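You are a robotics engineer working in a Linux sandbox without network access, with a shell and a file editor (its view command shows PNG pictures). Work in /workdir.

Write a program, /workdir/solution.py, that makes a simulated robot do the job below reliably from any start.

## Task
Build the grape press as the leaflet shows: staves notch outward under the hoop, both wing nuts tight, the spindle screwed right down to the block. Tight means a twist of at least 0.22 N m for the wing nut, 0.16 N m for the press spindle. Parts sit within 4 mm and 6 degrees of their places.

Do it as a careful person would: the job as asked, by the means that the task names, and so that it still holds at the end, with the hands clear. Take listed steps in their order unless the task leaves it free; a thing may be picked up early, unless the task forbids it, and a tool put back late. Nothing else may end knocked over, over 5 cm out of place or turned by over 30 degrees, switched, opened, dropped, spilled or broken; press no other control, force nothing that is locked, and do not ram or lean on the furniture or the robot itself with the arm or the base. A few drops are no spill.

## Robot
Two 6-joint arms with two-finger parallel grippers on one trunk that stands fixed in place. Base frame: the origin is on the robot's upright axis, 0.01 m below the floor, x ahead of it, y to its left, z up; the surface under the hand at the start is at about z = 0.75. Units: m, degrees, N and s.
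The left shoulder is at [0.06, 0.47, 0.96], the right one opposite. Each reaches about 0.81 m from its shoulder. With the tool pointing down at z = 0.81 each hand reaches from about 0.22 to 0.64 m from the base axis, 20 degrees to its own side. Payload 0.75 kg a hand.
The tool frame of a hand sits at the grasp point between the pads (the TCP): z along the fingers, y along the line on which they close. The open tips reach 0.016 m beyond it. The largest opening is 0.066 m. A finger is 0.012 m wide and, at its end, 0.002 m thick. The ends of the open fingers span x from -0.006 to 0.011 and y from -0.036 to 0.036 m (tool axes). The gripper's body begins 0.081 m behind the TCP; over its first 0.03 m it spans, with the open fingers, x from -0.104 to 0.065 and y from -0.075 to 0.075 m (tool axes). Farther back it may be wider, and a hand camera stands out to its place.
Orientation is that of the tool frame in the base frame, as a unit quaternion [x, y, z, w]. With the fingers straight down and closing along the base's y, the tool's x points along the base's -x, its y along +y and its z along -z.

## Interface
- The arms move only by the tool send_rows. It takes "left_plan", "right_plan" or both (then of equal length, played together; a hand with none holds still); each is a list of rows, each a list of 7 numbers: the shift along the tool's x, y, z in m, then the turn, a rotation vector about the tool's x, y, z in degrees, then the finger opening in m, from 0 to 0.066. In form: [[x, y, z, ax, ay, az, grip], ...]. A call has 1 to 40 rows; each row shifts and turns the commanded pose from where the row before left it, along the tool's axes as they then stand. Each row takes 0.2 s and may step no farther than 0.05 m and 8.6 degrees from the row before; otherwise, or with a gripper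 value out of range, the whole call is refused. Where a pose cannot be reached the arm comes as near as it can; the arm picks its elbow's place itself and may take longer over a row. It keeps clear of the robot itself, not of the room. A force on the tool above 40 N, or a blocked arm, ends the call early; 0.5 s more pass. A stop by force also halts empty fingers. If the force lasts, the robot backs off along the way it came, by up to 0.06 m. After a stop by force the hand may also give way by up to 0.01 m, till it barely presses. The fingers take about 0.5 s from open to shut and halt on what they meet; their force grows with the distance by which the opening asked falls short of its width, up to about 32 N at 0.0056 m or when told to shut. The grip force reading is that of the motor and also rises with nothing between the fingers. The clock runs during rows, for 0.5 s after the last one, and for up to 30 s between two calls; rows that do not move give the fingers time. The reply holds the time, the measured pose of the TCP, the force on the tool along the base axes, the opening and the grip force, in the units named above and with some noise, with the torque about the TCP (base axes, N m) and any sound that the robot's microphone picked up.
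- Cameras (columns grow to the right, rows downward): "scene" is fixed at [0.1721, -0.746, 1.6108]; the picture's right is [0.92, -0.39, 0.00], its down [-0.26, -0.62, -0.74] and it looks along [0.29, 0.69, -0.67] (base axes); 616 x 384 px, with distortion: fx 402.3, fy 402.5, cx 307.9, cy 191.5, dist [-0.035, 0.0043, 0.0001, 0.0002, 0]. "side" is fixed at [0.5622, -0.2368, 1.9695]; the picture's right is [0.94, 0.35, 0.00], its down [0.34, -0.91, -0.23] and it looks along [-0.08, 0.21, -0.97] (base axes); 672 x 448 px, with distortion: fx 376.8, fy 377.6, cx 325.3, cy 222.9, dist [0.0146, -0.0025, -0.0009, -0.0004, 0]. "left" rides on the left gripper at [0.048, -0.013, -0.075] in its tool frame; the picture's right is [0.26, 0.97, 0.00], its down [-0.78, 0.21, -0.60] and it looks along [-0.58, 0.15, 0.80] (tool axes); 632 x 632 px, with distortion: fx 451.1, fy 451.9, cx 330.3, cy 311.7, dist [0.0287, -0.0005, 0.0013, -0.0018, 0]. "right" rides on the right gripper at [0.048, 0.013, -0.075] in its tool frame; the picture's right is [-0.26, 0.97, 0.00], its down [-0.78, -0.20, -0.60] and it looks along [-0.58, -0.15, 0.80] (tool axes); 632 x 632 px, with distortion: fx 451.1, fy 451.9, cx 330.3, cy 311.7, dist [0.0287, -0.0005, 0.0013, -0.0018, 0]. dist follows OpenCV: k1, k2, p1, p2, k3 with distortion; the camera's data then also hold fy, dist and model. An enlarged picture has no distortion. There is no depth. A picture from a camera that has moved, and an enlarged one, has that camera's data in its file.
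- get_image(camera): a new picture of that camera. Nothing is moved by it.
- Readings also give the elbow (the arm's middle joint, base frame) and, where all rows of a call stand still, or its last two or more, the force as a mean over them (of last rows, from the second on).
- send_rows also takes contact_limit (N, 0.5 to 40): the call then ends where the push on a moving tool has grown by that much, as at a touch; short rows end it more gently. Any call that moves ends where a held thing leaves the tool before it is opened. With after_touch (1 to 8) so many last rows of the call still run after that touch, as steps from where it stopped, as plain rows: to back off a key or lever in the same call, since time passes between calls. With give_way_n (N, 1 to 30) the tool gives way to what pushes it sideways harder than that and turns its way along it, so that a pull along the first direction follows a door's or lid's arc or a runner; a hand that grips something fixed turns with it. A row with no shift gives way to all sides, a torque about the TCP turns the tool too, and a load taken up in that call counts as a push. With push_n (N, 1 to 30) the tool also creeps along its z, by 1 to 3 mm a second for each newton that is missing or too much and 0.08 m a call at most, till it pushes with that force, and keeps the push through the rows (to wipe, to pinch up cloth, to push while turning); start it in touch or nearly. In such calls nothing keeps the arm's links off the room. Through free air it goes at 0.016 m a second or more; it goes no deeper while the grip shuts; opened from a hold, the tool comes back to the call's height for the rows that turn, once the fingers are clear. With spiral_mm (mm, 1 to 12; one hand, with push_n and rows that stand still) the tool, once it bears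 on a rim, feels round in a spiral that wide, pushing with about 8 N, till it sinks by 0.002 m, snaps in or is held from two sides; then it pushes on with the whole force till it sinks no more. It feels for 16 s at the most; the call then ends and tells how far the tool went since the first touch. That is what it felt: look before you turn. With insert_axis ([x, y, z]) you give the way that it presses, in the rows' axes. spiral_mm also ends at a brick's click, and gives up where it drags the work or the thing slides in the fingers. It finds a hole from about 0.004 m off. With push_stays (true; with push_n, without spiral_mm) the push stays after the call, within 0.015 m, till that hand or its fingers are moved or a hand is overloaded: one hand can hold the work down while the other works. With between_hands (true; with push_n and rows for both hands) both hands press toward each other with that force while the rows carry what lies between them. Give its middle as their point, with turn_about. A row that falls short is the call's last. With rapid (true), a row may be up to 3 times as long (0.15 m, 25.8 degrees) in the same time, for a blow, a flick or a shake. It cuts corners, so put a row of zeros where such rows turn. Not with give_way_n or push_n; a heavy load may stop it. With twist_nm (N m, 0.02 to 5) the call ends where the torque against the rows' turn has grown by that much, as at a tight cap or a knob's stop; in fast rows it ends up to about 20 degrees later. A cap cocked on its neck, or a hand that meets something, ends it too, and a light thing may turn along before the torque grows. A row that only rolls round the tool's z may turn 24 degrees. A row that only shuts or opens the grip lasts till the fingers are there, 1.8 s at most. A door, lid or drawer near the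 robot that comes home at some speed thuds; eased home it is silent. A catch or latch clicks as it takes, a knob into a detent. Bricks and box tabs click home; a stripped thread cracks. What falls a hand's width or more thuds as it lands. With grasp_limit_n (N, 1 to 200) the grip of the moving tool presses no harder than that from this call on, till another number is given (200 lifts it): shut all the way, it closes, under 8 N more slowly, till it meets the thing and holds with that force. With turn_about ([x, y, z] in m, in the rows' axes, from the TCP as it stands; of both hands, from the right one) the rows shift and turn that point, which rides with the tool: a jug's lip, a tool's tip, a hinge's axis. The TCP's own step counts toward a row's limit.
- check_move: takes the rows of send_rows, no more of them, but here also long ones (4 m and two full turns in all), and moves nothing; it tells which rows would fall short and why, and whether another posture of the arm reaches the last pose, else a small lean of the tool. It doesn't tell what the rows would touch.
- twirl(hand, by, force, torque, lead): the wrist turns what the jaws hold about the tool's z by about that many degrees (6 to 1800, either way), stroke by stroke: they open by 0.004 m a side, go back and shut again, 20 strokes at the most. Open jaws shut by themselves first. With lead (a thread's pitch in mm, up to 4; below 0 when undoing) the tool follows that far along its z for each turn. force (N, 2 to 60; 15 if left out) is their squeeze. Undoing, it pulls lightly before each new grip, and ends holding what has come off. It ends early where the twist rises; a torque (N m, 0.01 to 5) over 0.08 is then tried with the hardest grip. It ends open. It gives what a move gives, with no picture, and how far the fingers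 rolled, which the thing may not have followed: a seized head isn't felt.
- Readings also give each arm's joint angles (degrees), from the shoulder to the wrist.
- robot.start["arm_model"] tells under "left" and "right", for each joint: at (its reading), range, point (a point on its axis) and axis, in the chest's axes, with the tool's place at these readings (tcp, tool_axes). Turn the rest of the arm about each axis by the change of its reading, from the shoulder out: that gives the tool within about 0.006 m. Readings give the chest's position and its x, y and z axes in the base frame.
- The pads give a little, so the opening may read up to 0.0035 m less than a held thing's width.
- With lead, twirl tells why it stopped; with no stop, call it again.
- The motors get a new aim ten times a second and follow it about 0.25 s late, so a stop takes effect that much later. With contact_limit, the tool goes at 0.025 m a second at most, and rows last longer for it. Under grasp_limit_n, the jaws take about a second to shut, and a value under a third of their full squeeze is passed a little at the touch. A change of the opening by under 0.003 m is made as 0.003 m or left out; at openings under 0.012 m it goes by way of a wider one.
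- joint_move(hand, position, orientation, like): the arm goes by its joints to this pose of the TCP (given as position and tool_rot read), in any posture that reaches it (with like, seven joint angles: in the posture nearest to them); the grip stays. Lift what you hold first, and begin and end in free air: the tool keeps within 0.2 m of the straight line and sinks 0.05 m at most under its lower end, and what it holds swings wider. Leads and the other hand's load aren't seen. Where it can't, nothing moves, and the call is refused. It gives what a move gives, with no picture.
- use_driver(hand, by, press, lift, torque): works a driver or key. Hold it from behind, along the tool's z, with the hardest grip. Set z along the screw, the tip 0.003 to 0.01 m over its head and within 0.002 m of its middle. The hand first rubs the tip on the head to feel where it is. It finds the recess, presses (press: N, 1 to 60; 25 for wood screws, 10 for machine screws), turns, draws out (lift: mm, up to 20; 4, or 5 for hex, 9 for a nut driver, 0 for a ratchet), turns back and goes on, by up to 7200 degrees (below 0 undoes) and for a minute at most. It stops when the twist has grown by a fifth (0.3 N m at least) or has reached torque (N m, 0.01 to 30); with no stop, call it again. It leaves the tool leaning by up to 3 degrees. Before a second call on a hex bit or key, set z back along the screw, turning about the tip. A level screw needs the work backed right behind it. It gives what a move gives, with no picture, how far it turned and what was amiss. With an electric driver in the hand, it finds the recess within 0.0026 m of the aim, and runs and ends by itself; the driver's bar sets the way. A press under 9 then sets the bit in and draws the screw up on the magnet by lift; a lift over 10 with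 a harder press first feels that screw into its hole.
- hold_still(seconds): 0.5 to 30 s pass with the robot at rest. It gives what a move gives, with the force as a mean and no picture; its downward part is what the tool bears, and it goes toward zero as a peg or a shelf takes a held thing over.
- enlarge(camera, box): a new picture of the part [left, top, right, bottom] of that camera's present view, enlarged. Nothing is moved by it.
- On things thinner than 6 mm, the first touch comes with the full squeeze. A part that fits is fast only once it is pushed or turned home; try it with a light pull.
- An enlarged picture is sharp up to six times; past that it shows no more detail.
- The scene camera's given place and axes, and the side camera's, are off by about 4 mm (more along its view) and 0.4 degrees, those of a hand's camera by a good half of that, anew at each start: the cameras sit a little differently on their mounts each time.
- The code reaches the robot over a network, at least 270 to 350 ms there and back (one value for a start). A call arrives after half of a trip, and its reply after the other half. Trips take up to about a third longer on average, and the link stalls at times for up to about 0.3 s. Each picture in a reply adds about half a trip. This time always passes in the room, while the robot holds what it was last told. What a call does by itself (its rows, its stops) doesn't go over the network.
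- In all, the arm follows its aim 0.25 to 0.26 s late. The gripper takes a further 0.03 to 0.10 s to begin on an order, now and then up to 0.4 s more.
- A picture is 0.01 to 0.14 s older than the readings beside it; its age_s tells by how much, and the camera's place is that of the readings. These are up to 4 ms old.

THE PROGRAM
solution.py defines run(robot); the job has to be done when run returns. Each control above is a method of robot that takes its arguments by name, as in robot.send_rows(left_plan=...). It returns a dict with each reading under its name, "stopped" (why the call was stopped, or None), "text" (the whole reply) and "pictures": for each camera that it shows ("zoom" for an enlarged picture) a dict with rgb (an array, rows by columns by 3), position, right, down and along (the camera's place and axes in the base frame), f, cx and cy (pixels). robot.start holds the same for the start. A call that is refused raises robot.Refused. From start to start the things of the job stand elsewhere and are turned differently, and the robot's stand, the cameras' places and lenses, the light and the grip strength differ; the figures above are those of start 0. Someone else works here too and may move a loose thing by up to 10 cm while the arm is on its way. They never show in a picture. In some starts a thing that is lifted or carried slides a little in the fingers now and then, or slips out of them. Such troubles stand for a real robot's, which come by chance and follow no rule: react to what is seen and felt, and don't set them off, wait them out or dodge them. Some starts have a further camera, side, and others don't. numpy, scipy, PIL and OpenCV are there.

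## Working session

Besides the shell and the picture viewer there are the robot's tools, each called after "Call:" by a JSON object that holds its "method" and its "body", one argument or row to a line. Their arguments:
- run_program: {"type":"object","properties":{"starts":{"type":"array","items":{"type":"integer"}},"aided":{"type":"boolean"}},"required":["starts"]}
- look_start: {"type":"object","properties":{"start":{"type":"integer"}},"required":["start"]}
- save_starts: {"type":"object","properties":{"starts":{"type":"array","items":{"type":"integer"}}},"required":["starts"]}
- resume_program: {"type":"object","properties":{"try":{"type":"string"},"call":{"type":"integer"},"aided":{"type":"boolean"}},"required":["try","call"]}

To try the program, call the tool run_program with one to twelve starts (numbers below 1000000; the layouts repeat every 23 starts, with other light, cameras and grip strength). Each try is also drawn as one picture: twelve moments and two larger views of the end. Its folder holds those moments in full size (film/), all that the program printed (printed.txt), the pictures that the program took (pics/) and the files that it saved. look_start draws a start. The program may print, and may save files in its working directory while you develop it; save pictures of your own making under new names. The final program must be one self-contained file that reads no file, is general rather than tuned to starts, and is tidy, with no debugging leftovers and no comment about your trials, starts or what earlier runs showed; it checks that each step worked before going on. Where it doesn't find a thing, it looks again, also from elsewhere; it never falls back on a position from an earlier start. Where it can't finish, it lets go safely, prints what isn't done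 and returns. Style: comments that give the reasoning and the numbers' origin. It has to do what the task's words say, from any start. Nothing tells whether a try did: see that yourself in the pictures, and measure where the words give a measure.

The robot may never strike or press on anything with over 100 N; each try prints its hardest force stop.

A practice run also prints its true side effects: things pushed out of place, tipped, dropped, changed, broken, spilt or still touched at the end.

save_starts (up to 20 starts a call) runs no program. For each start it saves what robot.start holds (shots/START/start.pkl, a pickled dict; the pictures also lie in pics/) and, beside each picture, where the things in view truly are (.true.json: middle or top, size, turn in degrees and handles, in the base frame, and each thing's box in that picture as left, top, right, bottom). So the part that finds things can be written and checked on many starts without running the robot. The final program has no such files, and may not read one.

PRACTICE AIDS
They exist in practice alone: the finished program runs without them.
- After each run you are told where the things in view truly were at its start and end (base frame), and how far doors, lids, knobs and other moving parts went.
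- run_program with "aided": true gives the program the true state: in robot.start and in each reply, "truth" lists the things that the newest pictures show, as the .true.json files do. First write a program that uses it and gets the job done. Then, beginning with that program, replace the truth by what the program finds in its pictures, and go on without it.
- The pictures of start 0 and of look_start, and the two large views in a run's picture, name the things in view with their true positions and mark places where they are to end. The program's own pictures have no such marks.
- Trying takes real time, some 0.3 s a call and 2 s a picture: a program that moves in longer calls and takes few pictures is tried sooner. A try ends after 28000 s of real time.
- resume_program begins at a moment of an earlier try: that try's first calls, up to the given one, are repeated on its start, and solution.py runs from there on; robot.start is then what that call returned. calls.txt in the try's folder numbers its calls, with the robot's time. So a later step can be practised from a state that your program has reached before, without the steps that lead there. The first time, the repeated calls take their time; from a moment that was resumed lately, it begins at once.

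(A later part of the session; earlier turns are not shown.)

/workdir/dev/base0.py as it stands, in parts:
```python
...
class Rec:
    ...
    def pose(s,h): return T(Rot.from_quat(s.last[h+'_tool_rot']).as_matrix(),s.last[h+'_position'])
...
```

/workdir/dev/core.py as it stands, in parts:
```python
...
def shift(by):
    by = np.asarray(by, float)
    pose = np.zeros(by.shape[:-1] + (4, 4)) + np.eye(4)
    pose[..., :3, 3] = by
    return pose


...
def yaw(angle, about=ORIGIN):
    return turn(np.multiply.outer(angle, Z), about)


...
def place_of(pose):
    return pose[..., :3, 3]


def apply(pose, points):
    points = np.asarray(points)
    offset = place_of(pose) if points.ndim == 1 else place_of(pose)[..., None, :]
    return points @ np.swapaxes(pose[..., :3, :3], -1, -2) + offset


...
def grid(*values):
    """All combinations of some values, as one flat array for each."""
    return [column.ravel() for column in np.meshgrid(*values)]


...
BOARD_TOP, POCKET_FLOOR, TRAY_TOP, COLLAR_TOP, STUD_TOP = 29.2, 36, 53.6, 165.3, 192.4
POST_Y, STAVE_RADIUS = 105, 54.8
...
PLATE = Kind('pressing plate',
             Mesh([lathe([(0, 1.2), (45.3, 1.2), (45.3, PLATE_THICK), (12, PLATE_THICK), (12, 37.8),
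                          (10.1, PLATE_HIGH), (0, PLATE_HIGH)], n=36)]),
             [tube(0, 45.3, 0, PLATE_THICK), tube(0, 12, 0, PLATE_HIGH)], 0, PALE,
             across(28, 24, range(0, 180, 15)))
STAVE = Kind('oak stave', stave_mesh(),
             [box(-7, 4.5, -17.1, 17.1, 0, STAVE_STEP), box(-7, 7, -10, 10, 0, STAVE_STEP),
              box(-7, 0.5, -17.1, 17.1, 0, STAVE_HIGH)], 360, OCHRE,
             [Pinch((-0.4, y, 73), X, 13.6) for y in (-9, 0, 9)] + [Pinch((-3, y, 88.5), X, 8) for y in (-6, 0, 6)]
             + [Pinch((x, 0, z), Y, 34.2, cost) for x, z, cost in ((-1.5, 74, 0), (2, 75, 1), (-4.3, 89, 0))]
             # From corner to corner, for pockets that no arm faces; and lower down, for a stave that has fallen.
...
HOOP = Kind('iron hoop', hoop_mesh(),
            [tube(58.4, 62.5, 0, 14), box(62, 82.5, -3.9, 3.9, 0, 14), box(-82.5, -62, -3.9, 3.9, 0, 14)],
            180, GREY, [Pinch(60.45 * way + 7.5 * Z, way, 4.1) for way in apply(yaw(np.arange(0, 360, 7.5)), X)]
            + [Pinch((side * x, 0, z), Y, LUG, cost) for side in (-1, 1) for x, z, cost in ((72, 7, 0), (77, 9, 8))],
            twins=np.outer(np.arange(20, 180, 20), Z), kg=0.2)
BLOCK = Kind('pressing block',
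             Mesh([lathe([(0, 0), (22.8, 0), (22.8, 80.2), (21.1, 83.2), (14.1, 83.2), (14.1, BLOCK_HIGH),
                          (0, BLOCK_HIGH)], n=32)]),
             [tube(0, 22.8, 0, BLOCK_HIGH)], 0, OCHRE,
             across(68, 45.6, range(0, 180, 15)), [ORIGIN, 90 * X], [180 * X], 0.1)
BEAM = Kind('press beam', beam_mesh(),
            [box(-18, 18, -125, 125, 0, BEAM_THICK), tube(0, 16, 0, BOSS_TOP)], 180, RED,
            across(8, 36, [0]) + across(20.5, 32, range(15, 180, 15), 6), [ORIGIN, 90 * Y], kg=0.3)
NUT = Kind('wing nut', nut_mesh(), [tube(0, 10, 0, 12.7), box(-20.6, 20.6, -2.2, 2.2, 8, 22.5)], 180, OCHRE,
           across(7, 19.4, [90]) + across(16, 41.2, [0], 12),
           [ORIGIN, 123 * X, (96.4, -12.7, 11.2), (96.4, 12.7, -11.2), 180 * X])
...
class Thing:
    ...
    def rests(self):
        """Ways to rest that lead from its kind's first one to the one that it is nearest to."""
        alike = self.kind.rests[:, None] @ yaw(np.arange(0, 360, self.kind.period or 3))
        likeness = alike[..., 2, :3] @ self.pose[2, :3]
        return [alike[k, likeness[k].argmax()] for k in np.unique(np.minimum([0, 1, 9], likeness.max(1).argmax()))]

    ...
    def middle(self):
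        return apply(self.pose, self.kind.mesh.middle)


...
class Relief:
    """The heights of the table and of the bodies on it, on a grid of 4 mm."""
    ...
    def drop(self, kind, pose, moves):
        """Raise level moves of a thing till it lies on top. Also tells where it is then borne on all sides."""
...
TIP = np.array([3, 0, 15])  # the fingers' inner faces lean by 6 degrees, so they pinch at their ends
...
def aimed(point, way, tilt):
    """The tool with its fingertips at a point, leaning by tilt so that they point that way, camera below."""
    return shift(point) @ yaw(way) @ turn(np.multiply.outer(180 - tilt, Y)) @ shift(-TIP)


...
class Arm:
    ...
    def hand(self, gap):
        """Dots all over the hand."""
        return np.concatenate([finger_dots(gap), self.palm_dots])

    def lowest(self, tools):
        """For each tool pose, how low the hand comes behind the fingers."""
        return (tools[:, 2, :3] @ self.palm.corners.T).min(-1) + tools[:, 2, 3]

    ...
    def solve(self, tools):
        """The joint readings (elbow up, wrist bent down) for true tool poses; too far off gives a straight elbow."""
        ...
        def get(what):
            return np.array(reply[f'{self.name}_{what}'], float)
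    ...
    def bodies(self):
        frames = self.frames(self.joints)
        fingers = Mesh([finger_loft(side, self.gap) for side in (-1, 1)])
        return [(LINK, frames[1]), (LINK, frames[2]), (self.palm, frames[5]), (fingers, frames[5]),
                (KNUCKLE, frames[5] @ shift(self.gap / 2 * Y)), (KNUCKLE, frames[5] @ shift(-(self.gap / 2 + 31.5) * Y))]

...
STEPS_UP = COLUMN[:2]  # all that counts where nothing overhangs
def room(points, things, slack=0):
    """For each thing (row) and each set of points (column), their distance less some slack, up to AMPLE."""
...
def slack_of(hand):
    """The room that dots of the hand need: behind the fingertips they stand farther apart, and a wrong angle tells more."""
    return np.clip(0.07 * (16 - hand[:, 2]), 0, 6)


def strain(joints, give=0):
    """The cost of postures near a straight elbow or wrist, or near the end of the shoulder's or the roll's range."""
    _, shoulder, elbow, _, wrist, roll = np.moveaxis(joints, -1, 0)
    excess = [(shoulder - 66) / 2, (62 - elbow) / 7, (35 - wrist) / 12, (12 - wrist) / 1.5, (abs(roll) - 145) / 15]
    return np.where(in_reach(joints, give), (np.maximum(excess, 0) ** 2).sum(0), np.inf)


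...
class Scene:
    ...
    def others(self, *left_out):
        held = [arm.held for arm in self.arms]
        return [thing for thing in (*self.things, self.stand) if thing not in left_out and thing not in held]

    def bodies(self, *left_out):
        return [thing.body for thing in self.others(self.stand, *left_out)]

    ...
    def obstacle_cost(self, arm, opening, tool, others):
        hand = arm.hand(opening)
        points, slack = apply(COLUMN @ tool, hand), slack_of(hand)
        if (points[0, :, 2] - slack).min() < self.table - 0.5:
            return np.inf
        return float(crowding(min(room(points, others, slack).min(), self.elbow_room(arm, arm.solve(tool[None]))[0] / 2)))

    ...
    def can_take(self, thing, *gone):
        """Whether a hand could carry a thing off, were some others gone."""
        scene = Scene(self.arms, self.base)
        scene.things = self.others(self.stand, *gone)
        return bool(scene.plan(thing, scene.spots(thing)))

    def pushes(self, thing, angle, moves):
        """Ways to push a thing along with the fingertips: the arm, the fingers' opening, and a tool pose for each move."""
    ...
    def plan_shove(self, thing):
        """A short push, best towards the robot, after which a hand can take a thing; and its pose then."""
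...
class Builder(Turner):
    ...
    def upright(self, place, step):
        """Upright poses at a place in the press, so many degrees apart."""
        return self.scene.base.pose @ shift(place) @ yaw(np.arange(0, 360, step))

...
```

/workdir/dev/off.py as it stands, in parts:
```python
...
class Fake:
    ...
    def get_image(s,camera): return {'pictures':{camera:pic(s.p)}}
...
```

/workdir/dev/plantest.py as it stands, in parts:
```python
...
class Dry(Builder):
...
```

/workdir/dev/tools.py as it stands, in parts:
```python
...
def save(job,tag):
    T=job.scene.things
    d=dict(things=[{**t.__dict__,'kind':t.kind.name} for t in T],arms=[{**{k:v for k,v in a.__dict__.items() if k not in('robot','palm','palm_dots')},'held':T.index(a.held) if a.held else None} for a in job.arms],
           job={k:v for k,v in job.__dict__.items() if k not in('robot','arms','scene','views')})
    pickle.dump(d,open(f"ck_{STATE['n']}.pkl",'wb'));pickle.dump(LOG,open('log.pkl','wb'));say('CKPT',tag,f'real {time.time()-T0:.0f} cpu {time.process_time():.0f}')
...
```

```bash
cd /workdir && cat src/p3_arm.py
```

```text
# ---------------------------------------------------------------------------------------------
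# The hand, in the tool frame: from the task's figures and the fingers' outline in its camera
# ---------------------------------------------------------------------------------------------

WIDE_OPEN = 66
STRADDLE, LET_GO = 14, 4  # how much wider than a thing the fingers open to take it, and to leave it
TIP = np.array([3, 0, 15])  # the fingers' inner faces lean by 6 degrees, so they pinch at their ends


def finger_loft(side, gap):
    root = [(-22.4, 5.7, -40), (15.9, 4.5, -25), (15.9, 21.1, -25), (-22.4, 27.1, -40)]
    end = [(-2, 0, 16.2), (8, 0, 16.6), (8, 1.7, 16.6), (-2, 1.7, 16.2)]
    loft = np.array([root, end, [np.mean(end, 0)] * 4])
    return ((loft + gap / 2 * Y) * [1, side, 1])[:, ::side]


KNUCKLE = Mesh([slab([(-22.4, -40), (-27, -48), (-19, -75), (19, -75), (27, -48), (26, -42), (23, -34), (15.9, -27)],
                     11.25) + 15.75 * Y])
FINGER_DOTS = Mesh([finger_loft(1, 0)]).dots(3)
FINGER_DOTS = np.concatenate([FINGER_DOTS[FINGER_DOTS[:, 2] > 0], Mesh([finger_loft(1, 0)]).dots(7),
                              KNUCKLE.dots(12)])
# Rail, wrist, and a housing opposite the camera with its bracket.
PALM = [prism([(-17, -75), (17, -75), (31, -13), (31, 13), (17, 75), (-17, 75), (-34, 13), (-34, -13)], -100, -75),
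        cuboid(-36, 30, -30, 30, -220, -100), cuboid(-112, -62, -23, 23, -140, -92), cuboid(-62, -35, -13, 13, -140, -105)]
LINK = Mesh([lathe([(0, -20), (32, -20), (32, 310), (0, 310)], n=8)])  # upper arm or forearm
FOREARM, FOREARM_RADIUS = np.outer(np.arange(0, 301, 15), Z), 38  # as thick as its motors


def finger_dots(gap):
    finger = FINGER_DOTS + min(gap, WIDE_OPEN) / 2 * Y
    return np.concatenate([finger, finger * [1, -1, 1]])


def aimed(point, way, tilt):
    """The tool with its fingertips at a point, leaning by tilt so that they point that way, camera below."""
    return shift(point) @ yaw(way) @ turn(np.multiply.outer(180 - tilt, Y)) @ shift(-TIP)


# ---------------------------------------------------------------------------------------------
# An arm
# ---------------------------------------------------------------------------------------------

# From joint to joint with the arm straight up, as robot.start["arm_model"] has them.
LINKS = [(0, 0, 0), (0, 0, 0), (59.55, 0, 300), (0, 0, 200), (0, 0, 100), (0, 0, 199.7)]
# Waist, shoulder, elbow, forearm roll, wrist pitch, wrist roll. The elbow and the wrist keep
# off straight, where the robot's force reading and its own solving for the joints go wild.
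LOWEST = np.array([-100, -65, 31, -150, 6, -168])
HIGHEST = np.array([100, 70, 160, 150, 104, 168])
ALOFT = np.array([-25, -35, 105, 0, 80, 0])  # high above all that is on the table
PARKED = np.array([-65, -55, 135, 0, 70, 0])  # folded out of the fixed cameras' view of it
PRESS_LEAD = 0.3  # degrees at the shoulder for a newton at the tool
STALL = 4.5  # the lead, in degrees, at which the shoulder's motor has no more to give
LIFTABLE = STALL - 0.85  # up to this lead it lifts readily
SAG = np.array([0, -1.2, -0.2, 0, -0.1, 0])  # the lead with which a stop leaves the joints
ROW_GRAIN = np.array([0.1] * 3 + [0.01] * 3)  # the robot rounds a row to this
# How far the readings may be off: the arm's stand (a twist), its joints, its camera's mount.
FAULT_SIZES = np.array([25, 25, 25, 1, 1, 1.5] + [1, 1, 1, 3, 3, 3] + [3, 3, 4, 0.3, 0.3, 0.3])


class Arm:
    """Knows where its tool truly is at given joint readings, and brings the joints to given readings."""

    def __init__(self, robot, name):
        self.robot, self.name, self.side = robot, name, 1 if name == 'left' else -1
        self.shoulder = np.array([60, 470 * self.side, 960])
        self.faults = np.zeros(18)
        self.sightings = []  # (joints, camera pose, frame, weights) from pictures of the press
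        self.drag = np.zeros((2, 6))  # what the joints lag beyond the figures in lead(), either way
        self.ways = np.zeros(6)  # which way each went last
        self.held, self.in_hand = None, None  # a thing, and its pose in the tool frame
        self.pinch = 0  # the gap between the fingers when that pose was last seen
        self.balks = []  # postures in which taking or placing has failed
        self.opening = WIDE_OPEN
        self.read(robot.start)
        self.command = self.nominal(self.joints)
        self.mount = inv(self.command) @ View(robot.start['pictures'][name]).pose
        self.palm = Mesh(PALM + [cuboid(31, 65, -11, 11, -94, -73) + self.mount[1, 3] * Y])  # with the camera
        self.palm_dots = np.concatenate([self.palm.dots(14), self.palm.corners])

    # Kinematics

    def hand(self, gap):
        """Dots all over the hand."""
        return np.concatenate([finger_dots(gap), self.palm_dots])

    def lowest(self, tools):
        """For each tool pose, how low the hand comes behind the fingers."""
        return (tools[:, 2, :3] @ self.palm.corners.T).min(-1) + tools[:, 2, 3]

    def chain(self, joints):
        """The frames of the six joints, from the shoulder; the last is the tool."""
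        roll, pose, frames = -self.side * Z, np.eye(4), []
        for link, axis, angle in zip(LINKS, (roll, Y, Y, roll, Y, roll), np.moveaxis(joints, -1, 0)):
            pose = pose @ shift(link) @ turn(np.multiply.outer(angle, axis))
            frames.append(pose)
        return np.array(frames)

    def nominal(self, joints):
        """The tool pose that the robot reads, and is to be told, at these joint readings."""
        return shift(self.shoulder) @ self.chain(joints)[-1]

    def frames(self, joints, faults=None):
        faults = self.faults if faults is None else faults
        return shift(self.shoulder) @ twist(faults[:6]) @ self.chain(joints + faults[6:12])

    @property
    def tool(self):
        return self.frames(self.joints)[-1]

    def camera(self, joints, faults=None):
        faults = self.faults if faults is None else faults
        return self.frames(joints, faults)[-1] @ self.mount @ twist(faults[12:])

    def solve(self, tools):
        """The joint readings (elbow up, wrist bent down) for true tool poses; too far off gives a straight elbow."""
        tools = inv(shift(self.shoulder) @ twist(self.faults[:6])) @ tools
        wrist = apply(tools, np.negative(LINKS[5]))
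        upper, fore, crook = norm(LINKS[2]), LINKS[3][2] + LINKS[4][2], np.arctan2(LINKS[2][0], LINKS[2][2])
        bend = np.arccos(np.clip(((wrist ** 2).sum(-1) - upper ** 2 - fore ** 2) / (2 * upper * fore), -1, 1))
        shoulder = np.degrees(np.arctan2(norm(wrist[..., :2], axis=-1), wrist[..., 2]) - crook
                              - np.arctan2(fore * np.sin(bend), upper + fore * np.cos(bend)))
        waist, elbow = heading(wrist), np.degrees(bend + crook)
        rest = turn(np.multiply.outer(-shoulder - elbow, Y)) @ yaw(-waist) @ tools
        joints = [-self.side * waist, shoulder, elbow, -self.side * heading(rest[..., :3, 2]), lean(rest),
                  -self.side * heading(rest[..., 2, :3] * [-1, 1, 1])]
        return np.stack(joints, -1) - self.faults[6:12]

    def line(self, start, end, step):
        """Joint readings along the straight way between two tool poses, the first left out."""
        way = untwist(inv(start) @ end)
        count = int(max(norm(way[:3]), 4 * norm(way[3:])) / step) + 1
        return self.solve(start @ twist(np.linspace(0, 1, count + 1)[1:, None] * way))

    # Readings and calibration

    def read(self, reply):
        def get(what):
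            return np.array(reply[f'{self.name}_{what}'], float)
        # The joints are read to 0.1 degrees, which is 1 mm at the tool; its place is read finer.
        joints = np.delete(get('joint angles'), 2)
        places = place_of(self.nominal(joints + np.vstack([np.zeros(6), 0.01 * np.eye(6)])))
        slopes = (places[1:] - places[0]) / 0.01
        self.joints = joints + slopes @ np.linalg.solve(slopes.T @ slopes + 10 * np.eye(3),
                                                        1000 * get('position') - places[0])
        self.gap, self.torque = 1000 * get('finger_gap'), get('torque')
        self.stopped = reply.get('stopped')

    def look(self):
        view = View(self.robot.get_image(camera=self.name)['pictures'][self.name])
        view.pose, view.joints = self.camera(self.joints), self.joints
        for side in (-1, 1):
            view.blot(apply(self.tool, finger_loft(side, self.gap).reshape(-1, 3)), 7)
            view.blot(apply(self.tool, (KNUCKLE.corners + self.gap / 2 * Y) * [1, side, 1]), 7)
        return view

    def bodies(self):
        frames = self.frames(self.joints)
        fingers = Mesh([finger_loft(side, self.gap) for side in (-1, 1)])
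        return [(LINK, frames[1]), (LINK, frames[2]), (self.palm, frames[5]), (fingers, frames[5]),
                (KNUCKLE, frames[5] @ shift(self.gap / 2 * Y)), (KNUCKLE, frames[5] @ shift(-(self.gap / 2 + 31.5) * Y))]

    def sight(self, view, fit, frame):
        """Note where a picture of the press shows the camera to be."""
        # No one picture counts for more than 0.3 mm and 0.07 degrees, which the readings are good for.
        spread = inv(fit.sureness + 1e-6 * np.eye(6)) + np.diag([0.3] * 3 + [0.07] * 3) ** 2
        self.sightings.append((view.joints, inv(fit.move) @ view.pose, frame, np.linalg.cholesky(inv(spread)).T))

    def calibrate(self):
        """Find the constant faults that best explain the sightings; gives how far each is then off, in spreads."""
        joints, cameras, frames, weights = map(np.array, zip(*self.sightings))

        def misses(faults):
            off = untwist(inv(frames) @ self.camera(joints, faults) @ inv(cameras) @ frames)
            return (weights @ off[..., None])[..., 0]

        prior = np.diag(1 / FAULT_SIZES ** 2)
        for tolerance in (30, 10, 4, 4, 4):
            miss = misses(self.faults)
            slopes = np.array([(misses(self.faults + step) - miss).ravel() for step in 0.01 * np.eye(18)]) / 0.01
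            weighted = slopes / np.repeat(1 + (norm(miss, axis=1) / tolerance) ** 2, 6)
            self.faults = self.faults + np.linalg.solve(weighted @ slopes.T + prior,
                                                        -prior @ self.faults - weighted @ miss.ravel())
        return norm(misses(self.faults), axis=1)

    # Moving

    def burden(self, joints, kg):
        """The lead that the shoulder needs to lift. It grows with how far out elbow, wrist and tool are."""
        _, upper, bend, roll, pitch, _ = np.radians(np.moveaxis(joints, -1, 0))
        fore = upper + bend
        elbow = LINKS[2][0] * np.cos(upper) + LINKS[2][2] * np.sin(upper)
        wrist = elbow + (LINKS[3][2] + LINKS[4][2]) * np.sin(fore)
        tool = wrist + LINKS[5][2] * (np.cos(pitch) * np.sin(fore) + np.sin(pitch) * np.cos(roll) * np.cos(fore))
        return (5.8 * wrist - 1.7 * elbow + (1 + 4.7 * kg) * tool) / 1000 - 0.37

    def lead(self, burden, ways):
        """By how much the command must lead each joint to keep it moving that way (-1 to 1).

        The figures are the gaps between command and reading after slow moves through free air.
        """
        up = np.array([-0.13, -burden, -0.55, -0.06, -0.3, -0.03]) + self.drag[0]
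        down = np.array([0.13, -burden / 7, -0.1, 0.06, -0.05, 0.03]) + self.drag[1]
        return (up + down) / 2 + (down - up) / 2 * ways

    def send(self, commands, opening=None, **limits):
        """Play rows through the given poses, as the robot reads them. False if the call was stopped."""
        self.opening = self.opening if opening is None else float(np.clip(opening, 0, WIDE_OPEN))
        rows = []
        for command in commands:
            way = untwist(inv(self.command) @ command)
            count = int(max(norm(way[:3]) / 49, norm(way[3:]) / 8.5)) + 1  # a row's limits
            for pose in self.command @ twist(np.linspace(0, 1, count + 1)[1:, None] * way):
                step = np.round(untwist(inv(self.command) @ pose) / ROW_GRAIN) * ROW_GRAIN
                self.command = self.command @ twist(step)
                rows.append([*(step[:3] / 1000).tolist(), *step[3:].tolist(), self.opening / 1000])
        for first in range(0, len(rows), 40):
            self.read(self.robot.send_rows(**{f'{self.name}_plan': rows[first:first + 40]}, **limits))
            if self.stopped:
                self.command = self.nominal(self.joints + SAG)
            if self.held and self.gap < 0.6:
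                lost, self.held = self.held, None
                lost.pose = self.tool @ self.in_hand
                raise Lost(lost)
            if self.stopped:
                return False
        return True

    def follow(self, path, opening=None, press=0, **limits):
        """Take the joints through a list of readings, leading each by its friction.

        press: newtons with which the shoulder is to bear down beyond that, where something holds it up.
        """
        # In a small move, a joint that stays keeps most of its lead: taking it back jolts the others.
        small = abs(path[-1] - self.joints).max() < 2
        commands, before, ways = [], self.joints, np.clip(self.ways, -0.7, 0.7) * small
        ways[1] = 1 if press else ways[1]
        for joints, burden in zip(path, self.burden(np.array(path), self.held.kind.kg if self.held else 0)):
            push = np.tanh((joints - before) / 0.08)
            ways = ways * (1 - abs(push)) + push
            lead = self.lead(burden, ways) + [0, press * PRESS_LEAD, 0, 0, 0, 0]
            if not commands and len(path) > 1:  # take up the slack first, so that all joints start together
                commands.append(before + lead)
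            # Near its stall the shoulder lifts only slowly, and sticks unless the elbow jiggles it.
            spare, rise = STALL - burden, max(before[1] - joints[1], 0)
            for step in np.linspace(before, joints, int(rise / max(0.4, 2 * spare - 0.5)) + 2)[1:]:
                jiggle = 0.4 * (-1) ** len(commands) if spare < 0.8 and rise > 0.4 else 0
                commands.append(step + lead + [0, 0, jiggle, 0, 0, 0])
            before = joints
        self.ways = ways
        # The still row at the end lets the arm come to rest before it is read.
        return self.send(self.nominal(np.array(commands + [before + lead])), opening, **limits)

    def travel(self, path, opening=None):
        """Follow a path through free air, and learn from where the joints end how much they lag."""
        arrived = self.follow(path, opening)
        if arrived:
            lag = (path[-1] - self.joints) / 2
            # The shoulder's two ways lie far apart and are learnt one by one.
            share = np.ones((2, 6))
            share[:, 1] = self.ways[1] < -0.9, self.ways[1] > 0.9
            self.drag = np.clip(self.drag + share * lag, -1.3, 1)
        return arrived

    def error(self, tool, point):
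        """What the tool lacks to a pose: the shift of a point of it, and the turn, in base axes."""
        return np.r_[apply(tool, point) - apply(self.tool, point), untwist(tool @ inv(self.tool))[3:]]

    def nudge(self, tool, point, slack):
        """Joint readings that put a point of the tool over its place, within slack in height and angle.

        Shoulder and elbow stick and jerk, so they are left alone where waist and wrist can do it.
        """
        slopes = np.array([self.error(pose, point) for pose in self.frames(self.joints + 0.1 * np.eye(6))[5]]) / 0.1
        weights, error = np.array([20, 20, 1 / slack[0]] + [1 / slack[1]] * 3), self.error(tool, point)
        for moving in ([0, 3, 4, 5], [0, 1, 3, 4, 5]):
            step = np.zeros(6)
            step[moving] = np.linalg.lstsq((slopes[moving] * weights).T, error * weights, rcond=None)[0]
            if norm((error - step @ slopes) * weights) < 1 and abs(step).max() < 3:
                return self.joints + step
        return self.solve(tool)

    def settle(self, tool, point=TIP, within=(1, 2, 1)):
        """Nudge the tool to a pose till a point of it is within so much sideways, in height and in angle.

        Gives how far off that point stays.
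        """
        misses = []
        for _ in range(8):
            error = self.error(tool, point)
            misses.append(norm(error * [1, 1, 1, 4, 4, 4]))
            blocked = len(misses) > 2 and misses[-1] > max(10, 0.7 * misses[-3])
            if blocked or np.less([norm(error[:2]), abs(error[2]), norm(error[3:])], within).all():
                break
            self.travel(self.line(self.tool, tool, 10) if misses[-1] > 10 else
                        [self.nudge(tool, point, 0.7 * np.array(within[1:]))])
        return norm(self.error(tool, point)[:3])

    def grip(self, opening, **limits):
        self.send([self.command] * 2, opening, **limits)

    def jump(self, joints):
        """Go by the joints, which also makes the commanded pose known."""
        self.command = self.nominal(joints)
        self.read(self.robot.joint_move(hand=self.name, position=(place_of(self.command) / 1000).tolist(),
                                        orientation=Rotation.from_matrix(self.command[:3, :3]).as_quat().tolist(),
                                        like=np.insert(joints, 2, 0).tolist()))


def in_reach(joints, give=0):
    """give: by how much the limits may be passed; the wrist still keeps bent."""
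    return ((joints > LOWEST - give) & (joints < HIGHEST + give / 2)).all(-1) & (joints[..., 4] > 3)


def sweep(stops, arm):
    """Joint readings from stop to stop, about a row apart, starting and ending gently."""
    fine = np.concatenate([np.linspace(a, b, 30) for a, b in zip(stops, stops[1:])])
    poses = arm.nominal(fine)
    steps = untwist(inv(poses[:-1]) @ poses[1:])
    rows = np.r_[0, np.cumsum(np.maximum(norm(steps[:, :3], axis=1) / 42, norm(steps[:, 3:], axis=1) / 8) + 1e-9)]
    count = int(rows[-1] + 2.4)
    pace = np.minimum(1, np.minimum(np.arange(count) + 1, count - np.arange(count)) / 2.5)
    marks = np.cumsum(pace) / pace.sum() * rows[-1]
    return np.array([np.interp(marks, rows, joint) for joint in fine.T]).T
```

```bash
cd /workdir && sed -n 195,375p src/p1_shapes.py
```

```text
# Heights above the table, in the press; its x points away from the spout, the posts lie on y.
BOARD_TOP, POCKET_FLOOR, TRAY_TOP, COLLAR_TOP, STUD_TOP = 29.2, 36, 53.6, 165.3, 192.4
POST_Y, STAVE_RADIUS = 105, 54.8
# Heights in the parts.
PLATE_THICK, PLATE_HIGH, STAVE_STEP, STAVE_HIGH, BLOCK_HIGH = 11.8, 41, 81, 95, 85.2
BEAM_THICK, BOSS_TOP, KNOB_FOOT, KNOB_TOP = 16, 22, 70.8, 82.9
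NUT_LEAD_IN, SPINDLE_LEAD_IN = 2, 26  # so far they slide on before the thread takes
LUG = 7.8  # the thickness of the hoop's two lugs
RACK_HIGH, HOLDER_HIGH, LEAFLET_HIGH = 18, 28.4, 268


def base_mesh():
    lofts = [cuboid(-85, 85, -130, 130, 1, BOARD_TOP), cuboid(-104.7, -80, -11, 11, BOARD_TOP, POCKET_FLOOR),
             lathe([(0, BOARD_TOP), (82, BOARD_TOP), (82, 45.8), (77.5, 45.8), (77.5, POCKET_FLOOR),
                    (67.9, POCKET_FLOOR), (67.9, TRAY_TOP), (62.1, TRAY_TOP), (62.1, POCKET_FLOOR),
                    (0, POCKET_FLOOR)], n=48)]
    # The pockets lie between a ring and an octagon, parted by wedges.
    corners = yaw(22.5 + 45 * np.arange(8))
    lofts.append(prism(apply(corners, 51.3 * X)[:, :2], POCKET_FLOOR, TRAY_TOP))
    wedge = prism([(50.4, -1.46), (61.9, -6.33), (61.9, 6.33), (50.4, 1.46)], POCKET_FLOOR, TRAY_TOP)
    lofts += [wedge @ corner[:3, :3].T for corner in corners]
    for side in (-1, 1):
        lofts.append(lathe([(0, BOARD_TOP), (13, BOARD_TOP), (13, 36), (8, 36), (8, 161.5), (11.1, 161.5),
                            (11.1, COLLAR_TOP), (4.75, COLLAR_TOP), (4.75, STUD_TOP - 1),
                            (3.85, STUD_TOP), (0, STUD_TOP)], (0, side * POST_Y)))
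        lofts.append(cuboid(-104.7, -80, side * 12.5 - 1.5, side * 12.5 + 1.5, BOARD_TOP, 41))
    return Mesh(lofts)


def stave_mesh():
    """Flat towards -x; rounded and notched at the top towards +x, which is to face outward."""
    def section(apex, radius):
        arc = [(apex - radius + np.sqrt(radius ** 2 - y ** 2), y) for y in np.linspace(-17.1, 17.1, 9)]
        return [(-7, 17.1), (-7, -17.1)] + arc
    return Mesh([np.concatenate([prism(section(7, 57), 1, STAVE_STEP)[:3],
                                 prism(section(1.15, 55), STAVE_STEP, STAVE_HIGH)[1:]])])


def hoop_mesh():
    wall = [(58.4, 0), (62.5, 0), (62.5, 14), (58.4, 14)]
    return Mesh([lathe(wall + wall[:2], n=48),
                 cuboid(62, 82.5, -3.9, 3.9, 0, 14), cuboid(-82.5, -62, -3.9, 3.9, 0, 14)])


def beam_mesh():
    boss = [(0, BEAM_THICK), (16, BEAM_THICK), (16, BOSS_TOP), (8.8, BOSS_TOP), (7.4, 20), (7.4, BEAM_THICK)]
    hole = [(5.7, BEAM_THICK + 0.05), (5.6, BEAM_THICK + 0.05), (5.6, 0)]
    return Mesh([cuboid(-18, 18, -125, 125, 0, BEAM_THICK), lathe(boss),
                 lathe(hole, (0, POST_Y)), lathe(hole, (0, -POST_Y))])


def nut_mesh():
    wing = slab([(8.7, 3.6), (19.9, 10.4), (20.5, 11.4), (20.6, 22.4), (13.8, 22.5), (7.5, 12.4)], 2.2)
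    return Mesh([lathe([(5.1, 0), (10.5, 0), (9, 12.7), (5.1, 12.7), (5.1, 0)]), wing, wing * [-1, -1, 1]])


def spindle_mesh():
    knob = lathe([(0, 68), (26.7, KNOB_FOOT), (26.7, KNOB_TOP), (0, 85.6)], n=48)
    knob[..., :2] *= (1 - 0.068 * (1 - np.cos(np.arange(48) * np.pi / 4)))[:, None]  # six lobes
    ridges = [(r, z + dz) for z in np.arange(7.4, 60, 6) for r, dz in ((5.5, -2.3), (7, -0.8), (7, 0.8), (5.5, 2.3))]
    return Mesh([knob, lathe([(0, 0), (5.5, 0), *ridges, (5.5, 59.1), (7, 60.6), (7, 69)], n=12)])


def grounded(mesh, pose):
    """A pose shifted so that the mesh lies on the plane z = 0, over the origin."""
    return shift(-np.r_[apply(pose, mesh.middle[2] * Z)[:2], apply(pose, mesh.corners)[:, 2].min()]) @ pose


class Kind:
    """What things of one kind share.

    period: the turn about z after which it looks the same (0 for round things).
    tint: weights for the logarithms of red, green and blue that give about 1 more on it than on the table.
    pinches: where it can be taken; things without any are fixed.
    tips: the turns from upright that give the ways it can lie on the table.
    twins: the turns after which it looks nearly the same.
    """

    def __init__(self, name, mesh, solids, period=360, tint=None, pinches=(), tips=(ORIGIN,), twins=(), kg=0.04):
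        self.name, self.mesh, self.solids, self.period = name, mesh, solids, period
        self.tint, self.pinches, self.kg = tint, pinches, kg
        self.dots = mesh.dots(8 if pinches else 20)
        self.few_dots = self.dots[::len(self.dots) // 40 + 1]
        self.twins = turn([ORIGIN, *twins], mesh.middle)
        self.rests = np.array([grounded(mesh, tip) for tip in turn(tips)])

    def slants(self):
        """The further ways it can lie where something props it, with its corners 10 mm or 11 degrees apart in them."""
        tips = (turn(np.outer(np.arange(0, 110, 2), Y))[:, None] @ yaw(np.arange(0, 360, 3))).reshape(-1, 4, 4)
        alike = (self.twins[:, None] @ yaw(np.arange(0, 360, self.period or 3))).reshape(-1, 4, 4)
        chosen, sizes = list(self.rests), self.mesh.half ** 2
        for pose in chosen:
            ups, others = tips[:, None, 2, :3], (pose @ alike)[:, 2, :3]
            apart = ((ups - others) ** 2).sum(2) * sizes.sum() - np.cross(ups, others) ** 2 @ sizes
            tips = tips[apart.min(1) > max(10, self.mesh.radius / 5) ** 2]
            if pose is chosen[-1] and len(tips):
                chosen.append(grounded(self.mesh, tips[0]))
        return chosen[len(self.rests):]


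# The point between the fingertips, the line on which they close, the width there, how much less
# firm it is (as a cost for planning), and how far the fingertips go past the point.
Pinch = namedtuple('Pinch', 'point line width cost bite', defaults=(0, 0))


def across(height, width, angles, cost=0):
    """Pinches across the z axis."""
    return [Pinch(height * Z, apply(yaw(angle), X), width, cost) for angle in angles]


PALE, OCHRE, RED, GREY = (-2, 2, 2), (0, 7, -7), (3, -3, 0), (-3, -0.5, 3)
BASE = Kind('press base', base_mesh(),
            [box(-85, 85, -130, 130, 0, BOARD_TOP), box(-105, -80, -14, 14, BOARD_TOP, 41),
             tube(0, 82, 0, POCKET_FLOOR), tube(0, 48, 0, TRAY_TOP), tube(62, 68, 0, TRAY_TOP), tube(77, 82, 0, 46)]
            + [tube(0, r, z0, z1, y) for y in (-POST_Y, POST_Y)
               for r, z0, z1 in ((8, 0, 162), (11, 161, COLLAR_TOP), (5, COLLAR_TOP, STUD_TOP))])
PLATE = Kind('pressing plate',
             Mesh([lathe([(0, 1.2), (45.3, 1.2), (45.3, PLATE_THICK), (12, PLATE_THICK), (12, 37.8),
                          (10.1, PLATE_HIGH), (0, PLATE_HIGH)], n=36)]),
             [tube(0, 45.3, 0, PLATE_THICK), tube(0, 12, 0, PLATE_HIGH)], 0, PALE,
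             across(28, 24, range(0, 180, 15)))
STAVE = Kind('oak stave', stave_mesh(),
             [box(-7, 4.5, -17.1, 17.1, 0, STAVE_STEP), box(-7, 7, -10, 10, 0, STAVE_STEP),
              box(-7, 0.5, -17.1, 17.1, 0, STAVE_HIGH)], 360, OCHRE,
             [Pinch((-0.4, y, 73), X, 13.6) for y in (-9, 0, 9)] + [Pinch((-3, y, 88.5), X, 8) for y in (-6, 0, 6)]
             + [Pinch((x, 0, z), Y, 34.2, cost) for x, z, cost in ((-1.5, 74, 0), (2, 75, 1), (-4.3, 89, 0))]
             # From corner to corner, for pockets that no arm faces; and lower down, for a stave that has fallen.
             + [Pinch((-1.3, 0, 71), apply(yaw(angle), Y), 36, 8, 7) for angle in (-19, 19)]
             + [Pinch((-1.5, y, z), line, width, 4) for z in (12, 35, 58)
                for y, line, width in ((0, Y, 34.2), (-9, X, 13.6), (9, X, 13.6))],
             [ORIGIN, -90 * Y, 90 * Y, 90 * X, -90 * X], 180 * np.eye(3))
HOOP = Kind('iron hoop', hoop_mesh(),
            [tube(58.4, 62.5, 0, 14), box(62, 82.5, -3.9, 3.9, 0, 14), box(-82.5, -62, -3.9, 3.9, 0, 14)],
            180, GREY, [Pinch(60.45 * way + 7.5 * Z, way, 4.1) for way in apply(yaw(np.arange(0, 360, 7.5)), X)]
            + [Pinch((side * x, 0, z), Y, LUG, cost) for side in (-1, 1) for x, z, cost in ((72, 7, 0), (77, 9, 8))],
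            twins=np.outer(np.arange(20, 180, 20), Z), kg=0.2)
BLOCK = Kind('pressing block',
             Mesh([lathe([(0, 0), (22.8, 0), (22.8, 80.2), (21.1, 83.2), (14.1, 83.2), (14.1, BLOCK_HIGH),
                          (0, BLOCK_HIGH)], n=32)]),
             [tube(0, 22.8, 0, BLOCK_HIGH)], 0, OCHRE,
             across(68, 45.6, range(0, 180, 15)), [ORIGIN, 90 * X], [180 * X], 0.1)
BEAM = Kind('press beam', beam_mesh(),
            [box(-18, 18, -125, 125, 0, BEAM_THICK), tube(0, 16, 0, BOSS_TOP)], 180, RED,
            across(8, 36, [0]) + across(20.5, 32, range(15, 180, 15), 6), [ORIGIN, 90 * Y], kg=0.3)
NUT = Kind('wing nut', nut_mesh(), [tube(0, 10, 0, 12.7), box(-20.6, 20.6, -2.2, 2.2, 8, 22.5)], 180, OCHRE,
           across(7, 19.4, [90]) + across(16, 41.2, [0], 12),
           [ORIGIN, 123 * X, (96.4, -12.7, 11.2), (96.4, 12.7, -11.2), 180 * X])
SPINDLE = Kind('press spindle', spindle_mesh(), [tube(0, 7, 0, 71), tube(0, 26.3, KNOB_FOOT, KNOB_TOP)], 60,
               GREY, across(77, 52.6, [0, 60, 120]) + across(58, 14, range(0, 180, 20)) + across(42, 14, range(0, 180, 20))
               + [Pinch(apply(yaw(angle), (17, 0, 77)), Z, 18) for angle in range(0, 360, 30)],
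               [75 * X, ORIGIN, 180 * X], [15 * Z, 30 * Z, 45 * Z], 0.1)
RACK_BARS, RACK_SLOT = [(-65, -53), (-37, 37), (53, 65)], 45
RACK = Kind('stave rack', Mesh([cuboid(*span, -125, 125, 1, RACK_HIGH) for span in RACK_BARS]),
            [box(*span, -125, 125, 0, RACK_HIGH) for span in RACK_BARS], 180, PALE)
HOLDER = Kind('spindle holder',
              Mesh([cuboid(-22, 22, -30, 30, 1, HOLDER_HIGH),
                    lathe([(7.3, HOLDER_HIGH + 0.05), (7.2, HOLDER_HIGH + 0.05), (7.2, 1)])]),
              [tube(7.3, 22, 0, HOLDER_HIGH)] + [box(-22, 22, y, y + 22, 0, HOLDER_HIGH) for y in (-30, 8)],
              180, PALE)
LEAFLET = Kind('leaflet', Mesh([slab([(0, 0), (3, 0), (151, LEAFLET_HIGH), (148, LEAFLET_HIGH)], 211)]),
               [box(0.55 * z, 193, -211, 211, z, z + 27) for z in range(0, LEAFLET_HIGH, 27)])
# The robot's own platform, in the base frame, grown by the 13 mm that the cameras may misplace the table by.
STAND = Kind('platform', Mesh([cuboid(-220, 193, -613, 613, 700, 848)]), [box(-220, 193, -613, 613, 700, 848)])

# In the order of searching: what is easy to see comes first and then misleads no more.
STOCK = {RACK: 1, HOOP: 1, PLATE: 1, BEAM: 1, HOLDER: 1, BLOCK: 1, NUT: 2, SPINDLE: 1, STAVE: 8}


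class Thing:
    def __init__(self, kind, pose, seat=None):
        self.kind, self.pose = kind, pose
        self.seat = seat  # its pose in the finished press, once it is there

    @property
    def rests(self):
        """Ways to rest that lead from its kind's first one to the one that it is nearest to."""
        alike = self.kind.rests[:, None] @ yaw(np.arange(0, 360, self.kind.period or 3))
        likeness = alike[..., 2, :3] @ self.pose[2, :3]
        return [alike[k, likeness[k].argmax()] for k in np.unique(np.minimum([0, 1, 9], likeness.max(1).argmax()))]
```

```bash
cd /workdir && cat > dev/nuttest.py <<'E'
from plantest import *
def ready(n,seed=0,P=None):
    j=Dry(n,seed);sc=j.scene
    if P is not None:
        M=P@inv(sc.base.pose)
        for t in sc.things: t.pose=M@t.pose
        sc.table=P[2,3]
    P=sc.base.pose
    done={PLATE:[P@shift(TRAY_TOP*Z)],STAVE:j.upright(36*Z,45)@shift(STAVE_RADIUS*X),HOOP:[P@shift(117*Z)],BLOCK:[P@shift(65.4*Z)],BEAM:[P@shift(COLLAR_TOP*Z)]}
    for k in done:
        for th,p in zip([x for x in sc.things if x.kind is k],done[k]): th.pose=th.seat=p
    return j,sc,[x for x in sc.things if x.kind is NUT][0]
def verdict(sc,nut):
    if sc.can_take(nut): return 'take'
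    try:
        a,o,tools,p=sc.plan_shove(nut);return f'shove {a.name} {o} {(place_of(p)-place_of(nut.pose))[:2].round()}'
    except Trouble: return 'FAIL'
if __name__=='__main__':
    j,sc,nut=ready(1,0,shift([543,-132,736.5])@yaw(-7))
    print(apply(inv(sc.base.pose),np.array([581,9,745.])))
    for r in range(5):
      for y in (0,180):
        nut.pose=shift([581,9,736.5])@yaw(y-3)@NUT.rests[r];t=time.time()
        print(r,y,nut.pose[:3,2].round(2),nut.middle.round(),room(apply(nut.pose,NUT.dots)[None],sc.others(nut)).min().round(1),verdict(sc,nut),round(time.time()-t))
E
timeout 500 dev/py nuttest.py
```

```text
[ 20.53 144.58   8.5 ]
0 0 [0. 0. 1.] [581.   9. 748.] 4.2 shove left 0 [-40.   0.] 2
0 180 [0. 0. 1.] [581.   9. 748.] 4.6 shove left 0 [-40.   0.] 1
1 0 [-0.04 -0.84 -0.54] [581.   9. 745.] 2.6 FAIL 17
1 180 [ 0.04  0.84 -0.54] [581.   9. 745.] -0.2 FAIL 13
2 0 [-0.05 -0.99 -0.12] [581.   9. 746.] 2.5 shove left 0 [-77.  21.] 3
2 180 [ 0.05  0.99 -0.12] [581.   9. 746.] 2.0 FAIL 10
3 0 [-0.05 -0.99 -0.12] [581.   9. 746.] 1.3 FAIL 17
3 180 [ 0.05  0.99 -0.12] [581.   9. 746.] 2.0 shove left 0 [-77.  21.] 4
4 0 [-0. -0. -1.] [581.   9. 748.] 4.2 FAIL 13
4 180 [ 0.  0. -1.] [581.   9. 748.] 4.6 FAIL 15
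```

```bash
cd /workdir && python3 - <<'E'
from PIL import Image
ims=[Image.open(f'runs/068_start301/pics/{n}.png').convert('RGB') for n in ('1064_left','1066_left','1038_right')]
o=Image.new('RGB',(632*3,632))
for i,im in enumerate(ims): o.paste(im,(632*i,0))
o.save('/tmp/m.png')
E
```

```text
(no output)
```

View /tmp/m.png

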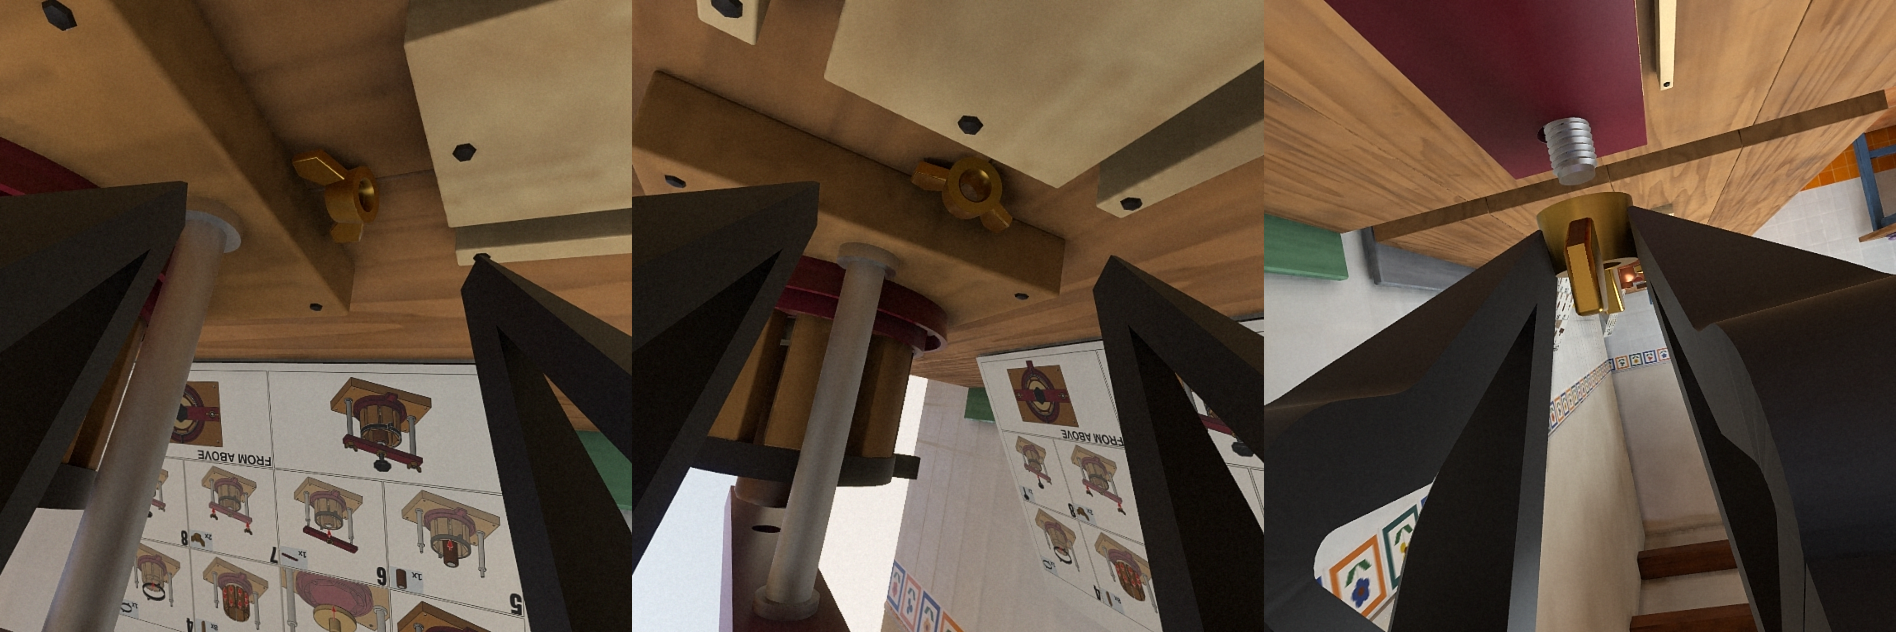

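```bash
cd /workdir && cat > dev/nuttest2.py <<'E'
from nuttest import *
j,sc,nut=ready(1,0,shift([543,-132,736.5])@yaw(-7))
nut.pose=shift([581,9,736.5])@yaw(-3)@NUT.rests[1]
relief=Relief(sc.table,sc.bodies(nut))
for length in (40,80,120,160):
  for angle in range(0,360,15):
    moves = shift(np.outer(np.arange(0, length + 21, 20), apply(yaw(angle), X)))
    poses = relief.drop(NUT, nut.pose, moves[:-1])[0] @ nut.pose
    if np.diff(poses[:, 2, 3]).max() < 3:
        p=next(sc.pushes(nut,angle,moves),None)
        print(length,angle,p and (p[0].name,p[1]),sc.can_take(Thing(NUT,poses[-1]),nut))
E
timeout 500 dev/py nuttest2.py
```

```text
40 0 ('left', 0) False
40 15 None False
40 30 None False
40 135 None False
40 150 None True
40 165 None True
40 345 None False
80 0 None False
80 15 None False
80 165 None True
120 0 None False
120 15 None False
120 165 None True
160 0 None False
160 15 None False
160 165 None True
```

```bash
cd /workdir && cat > dev/nuttest3.py <<'E'
from nuttest import *
j,sc,nut=ready(1,0,shift([543,-132,736.5])@yaw(-7))
nut.pose=shift([581,9,736.5])@yaw(-3)@NUT.rests[1]
def pushes(self, thing, angle, moves):
        dots, ahead, others = apply(thing.pose, thing.kind.dots), apply(yaw(angle), X), self.others(thing)
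        along, aside, up = apply(yaw(-angle), dots - thing.middle).T
        heel = dots[(along + abs(aside) + up / 2).argmin()]
        way, tilt, roll = grid(np.arange(0, 360, 7.5), np.arange(-20, 66, 2.5), [0, -30, 30,-60,60,-90,90,120,-120,150,-150])
        tilts = np.outer(np.ones(len(moves)), tilt)
        for opening, behind, arm in itertools.product((20, 0), (10, 22), self.arms[:1]):
            tools = moves[:, None] @ aimed(heel - behind * ahead + 5 * Z, way, tilts) @ yaw(roll, TIP)
            askew = abs(tools[0, :, :3, 1] @ ahead) + abs(tools[0, :, 2, 1])
            cost = strain(arm.solve(tools)).max(0) / 6 + (tilt / 50) ** 2 + opening / 4 * askew
            cost[arm.lowest(tools[0]) < self.table + 6] = np.inf
            n=[0,0,0,0]
            for k in np.argsort(cost)[:np.sum(cost < 5)]:
                n[0]+=1
                if room(apply(STEPS_UP @ tools[0, k], arm.hand(opening)), [thing]).min() > 2:
                    n[1]+=1;hand=arm.hand(opening)
                    if room(apply(tools[:,k],hand),others,slack_of(hand)).min()>1.6:
                        n[2]+=1;c=[self.obstacle_cost(arm, opening, tool, others) for tool in tools[:, k]]
                        n[3]+=max(c)<10
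                        if n[2]<4 or max(c)<10 and n[3]<4: print('   ',way[k],tilt[k],roll[k],cost[k].round(1),np.round(c,1),n[0])
            print(angle,opening,behind,n)
for angle in (150,165):
    pushes(sc,nut,angle,shift(np.outer(np.arange(0, 61, 20), apply(yaw(angle), X))))
E
timeout 500 dev/py nuttest3.py
```

```text
150 20 10 [24, 5, 0, 0]
150 20 22 [1, 1, 0, 0]
150 0 10 [119, 4, 0, 0]
150 0 22 [5, 1, 0, 0]
165 20 10 [33, 13, 0, 0]
165 20 22 [6, 5, 0, 0]
165 0 10 [172, 0, 0, 0]
165 0 22 [34, 6, 0, 0]
```

```bash
cd /workdir && for r in runs/068_* runs/067_* runs/066_*; do echo $r; grep -v "send_rows$\|get_image$\|enlarge$\|joint_move$" $r/calls.txt | cut -c1-150; done; cat runs/068_start301/pics/1038_right.json | head -c 900; ls runs/068_start301/film
```

```text
runs/068_start300
runs/068_start301
runs/068_start302
runs/068_start303
runs/068_start304
runs/067_start90
runs/067_start91
runs/067_start92
runs/067_start93
runs/067_start94
runs/067_start95
runs/067_start97
runs/066_start103
runs/066_start83
runs/066_start84
runs/066_start85
runs/066_start86
runs/066_start87
runs/066_start88
{"position": [0.535, -0.1278, 0.9648], "right": [-0.9591, 0.2325, 0.1612], "down": [0.1614, -0.0183, 0.9867], "along": [0.2324, 0.9724, -0.0199], "f": 451.1, "cx": 330.3, "cy": 311.7, "fy": 451.9, "dist": [0.0287, -0.0005, 0.0013, -0.0018, 0], "model": "radial", "age_s": 0.023}00_0s.png
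01_55s.png
02_104s.png
03_154s.png
04_292s.png
05_456s.png
06_701s.png
07_909s.png
08_1120s.png
09_1307s.png
10_1620s.png
11_1981s.png
```

```bash
cd /workdir && cp solution.py dev/final_v1.py && cat > solution.py <<'E'
def run(robot):
    def show(r):
        print(r['clock'],r.get('stopped'),r['right_position'],r['right_finger_gap'],r['right_gripper_force'],r['right_contact_force'],r['right_joint angles'],[t for t in r.get('truth',[]) if t['name']=='wing nut'])
    show(robot.start)
    r=robot.get_image(camera='right');print([t for t in r.get('truth',[]) if t['name']=='wing nut'])
    for i in range(4):
        show(robot.hold_still(seconds=2))
    r=robot.get_image(camera='right');print([t for t in r.get('truth',[]) if t['name']=='wing nut'])
E
```

```text
(no output)
```

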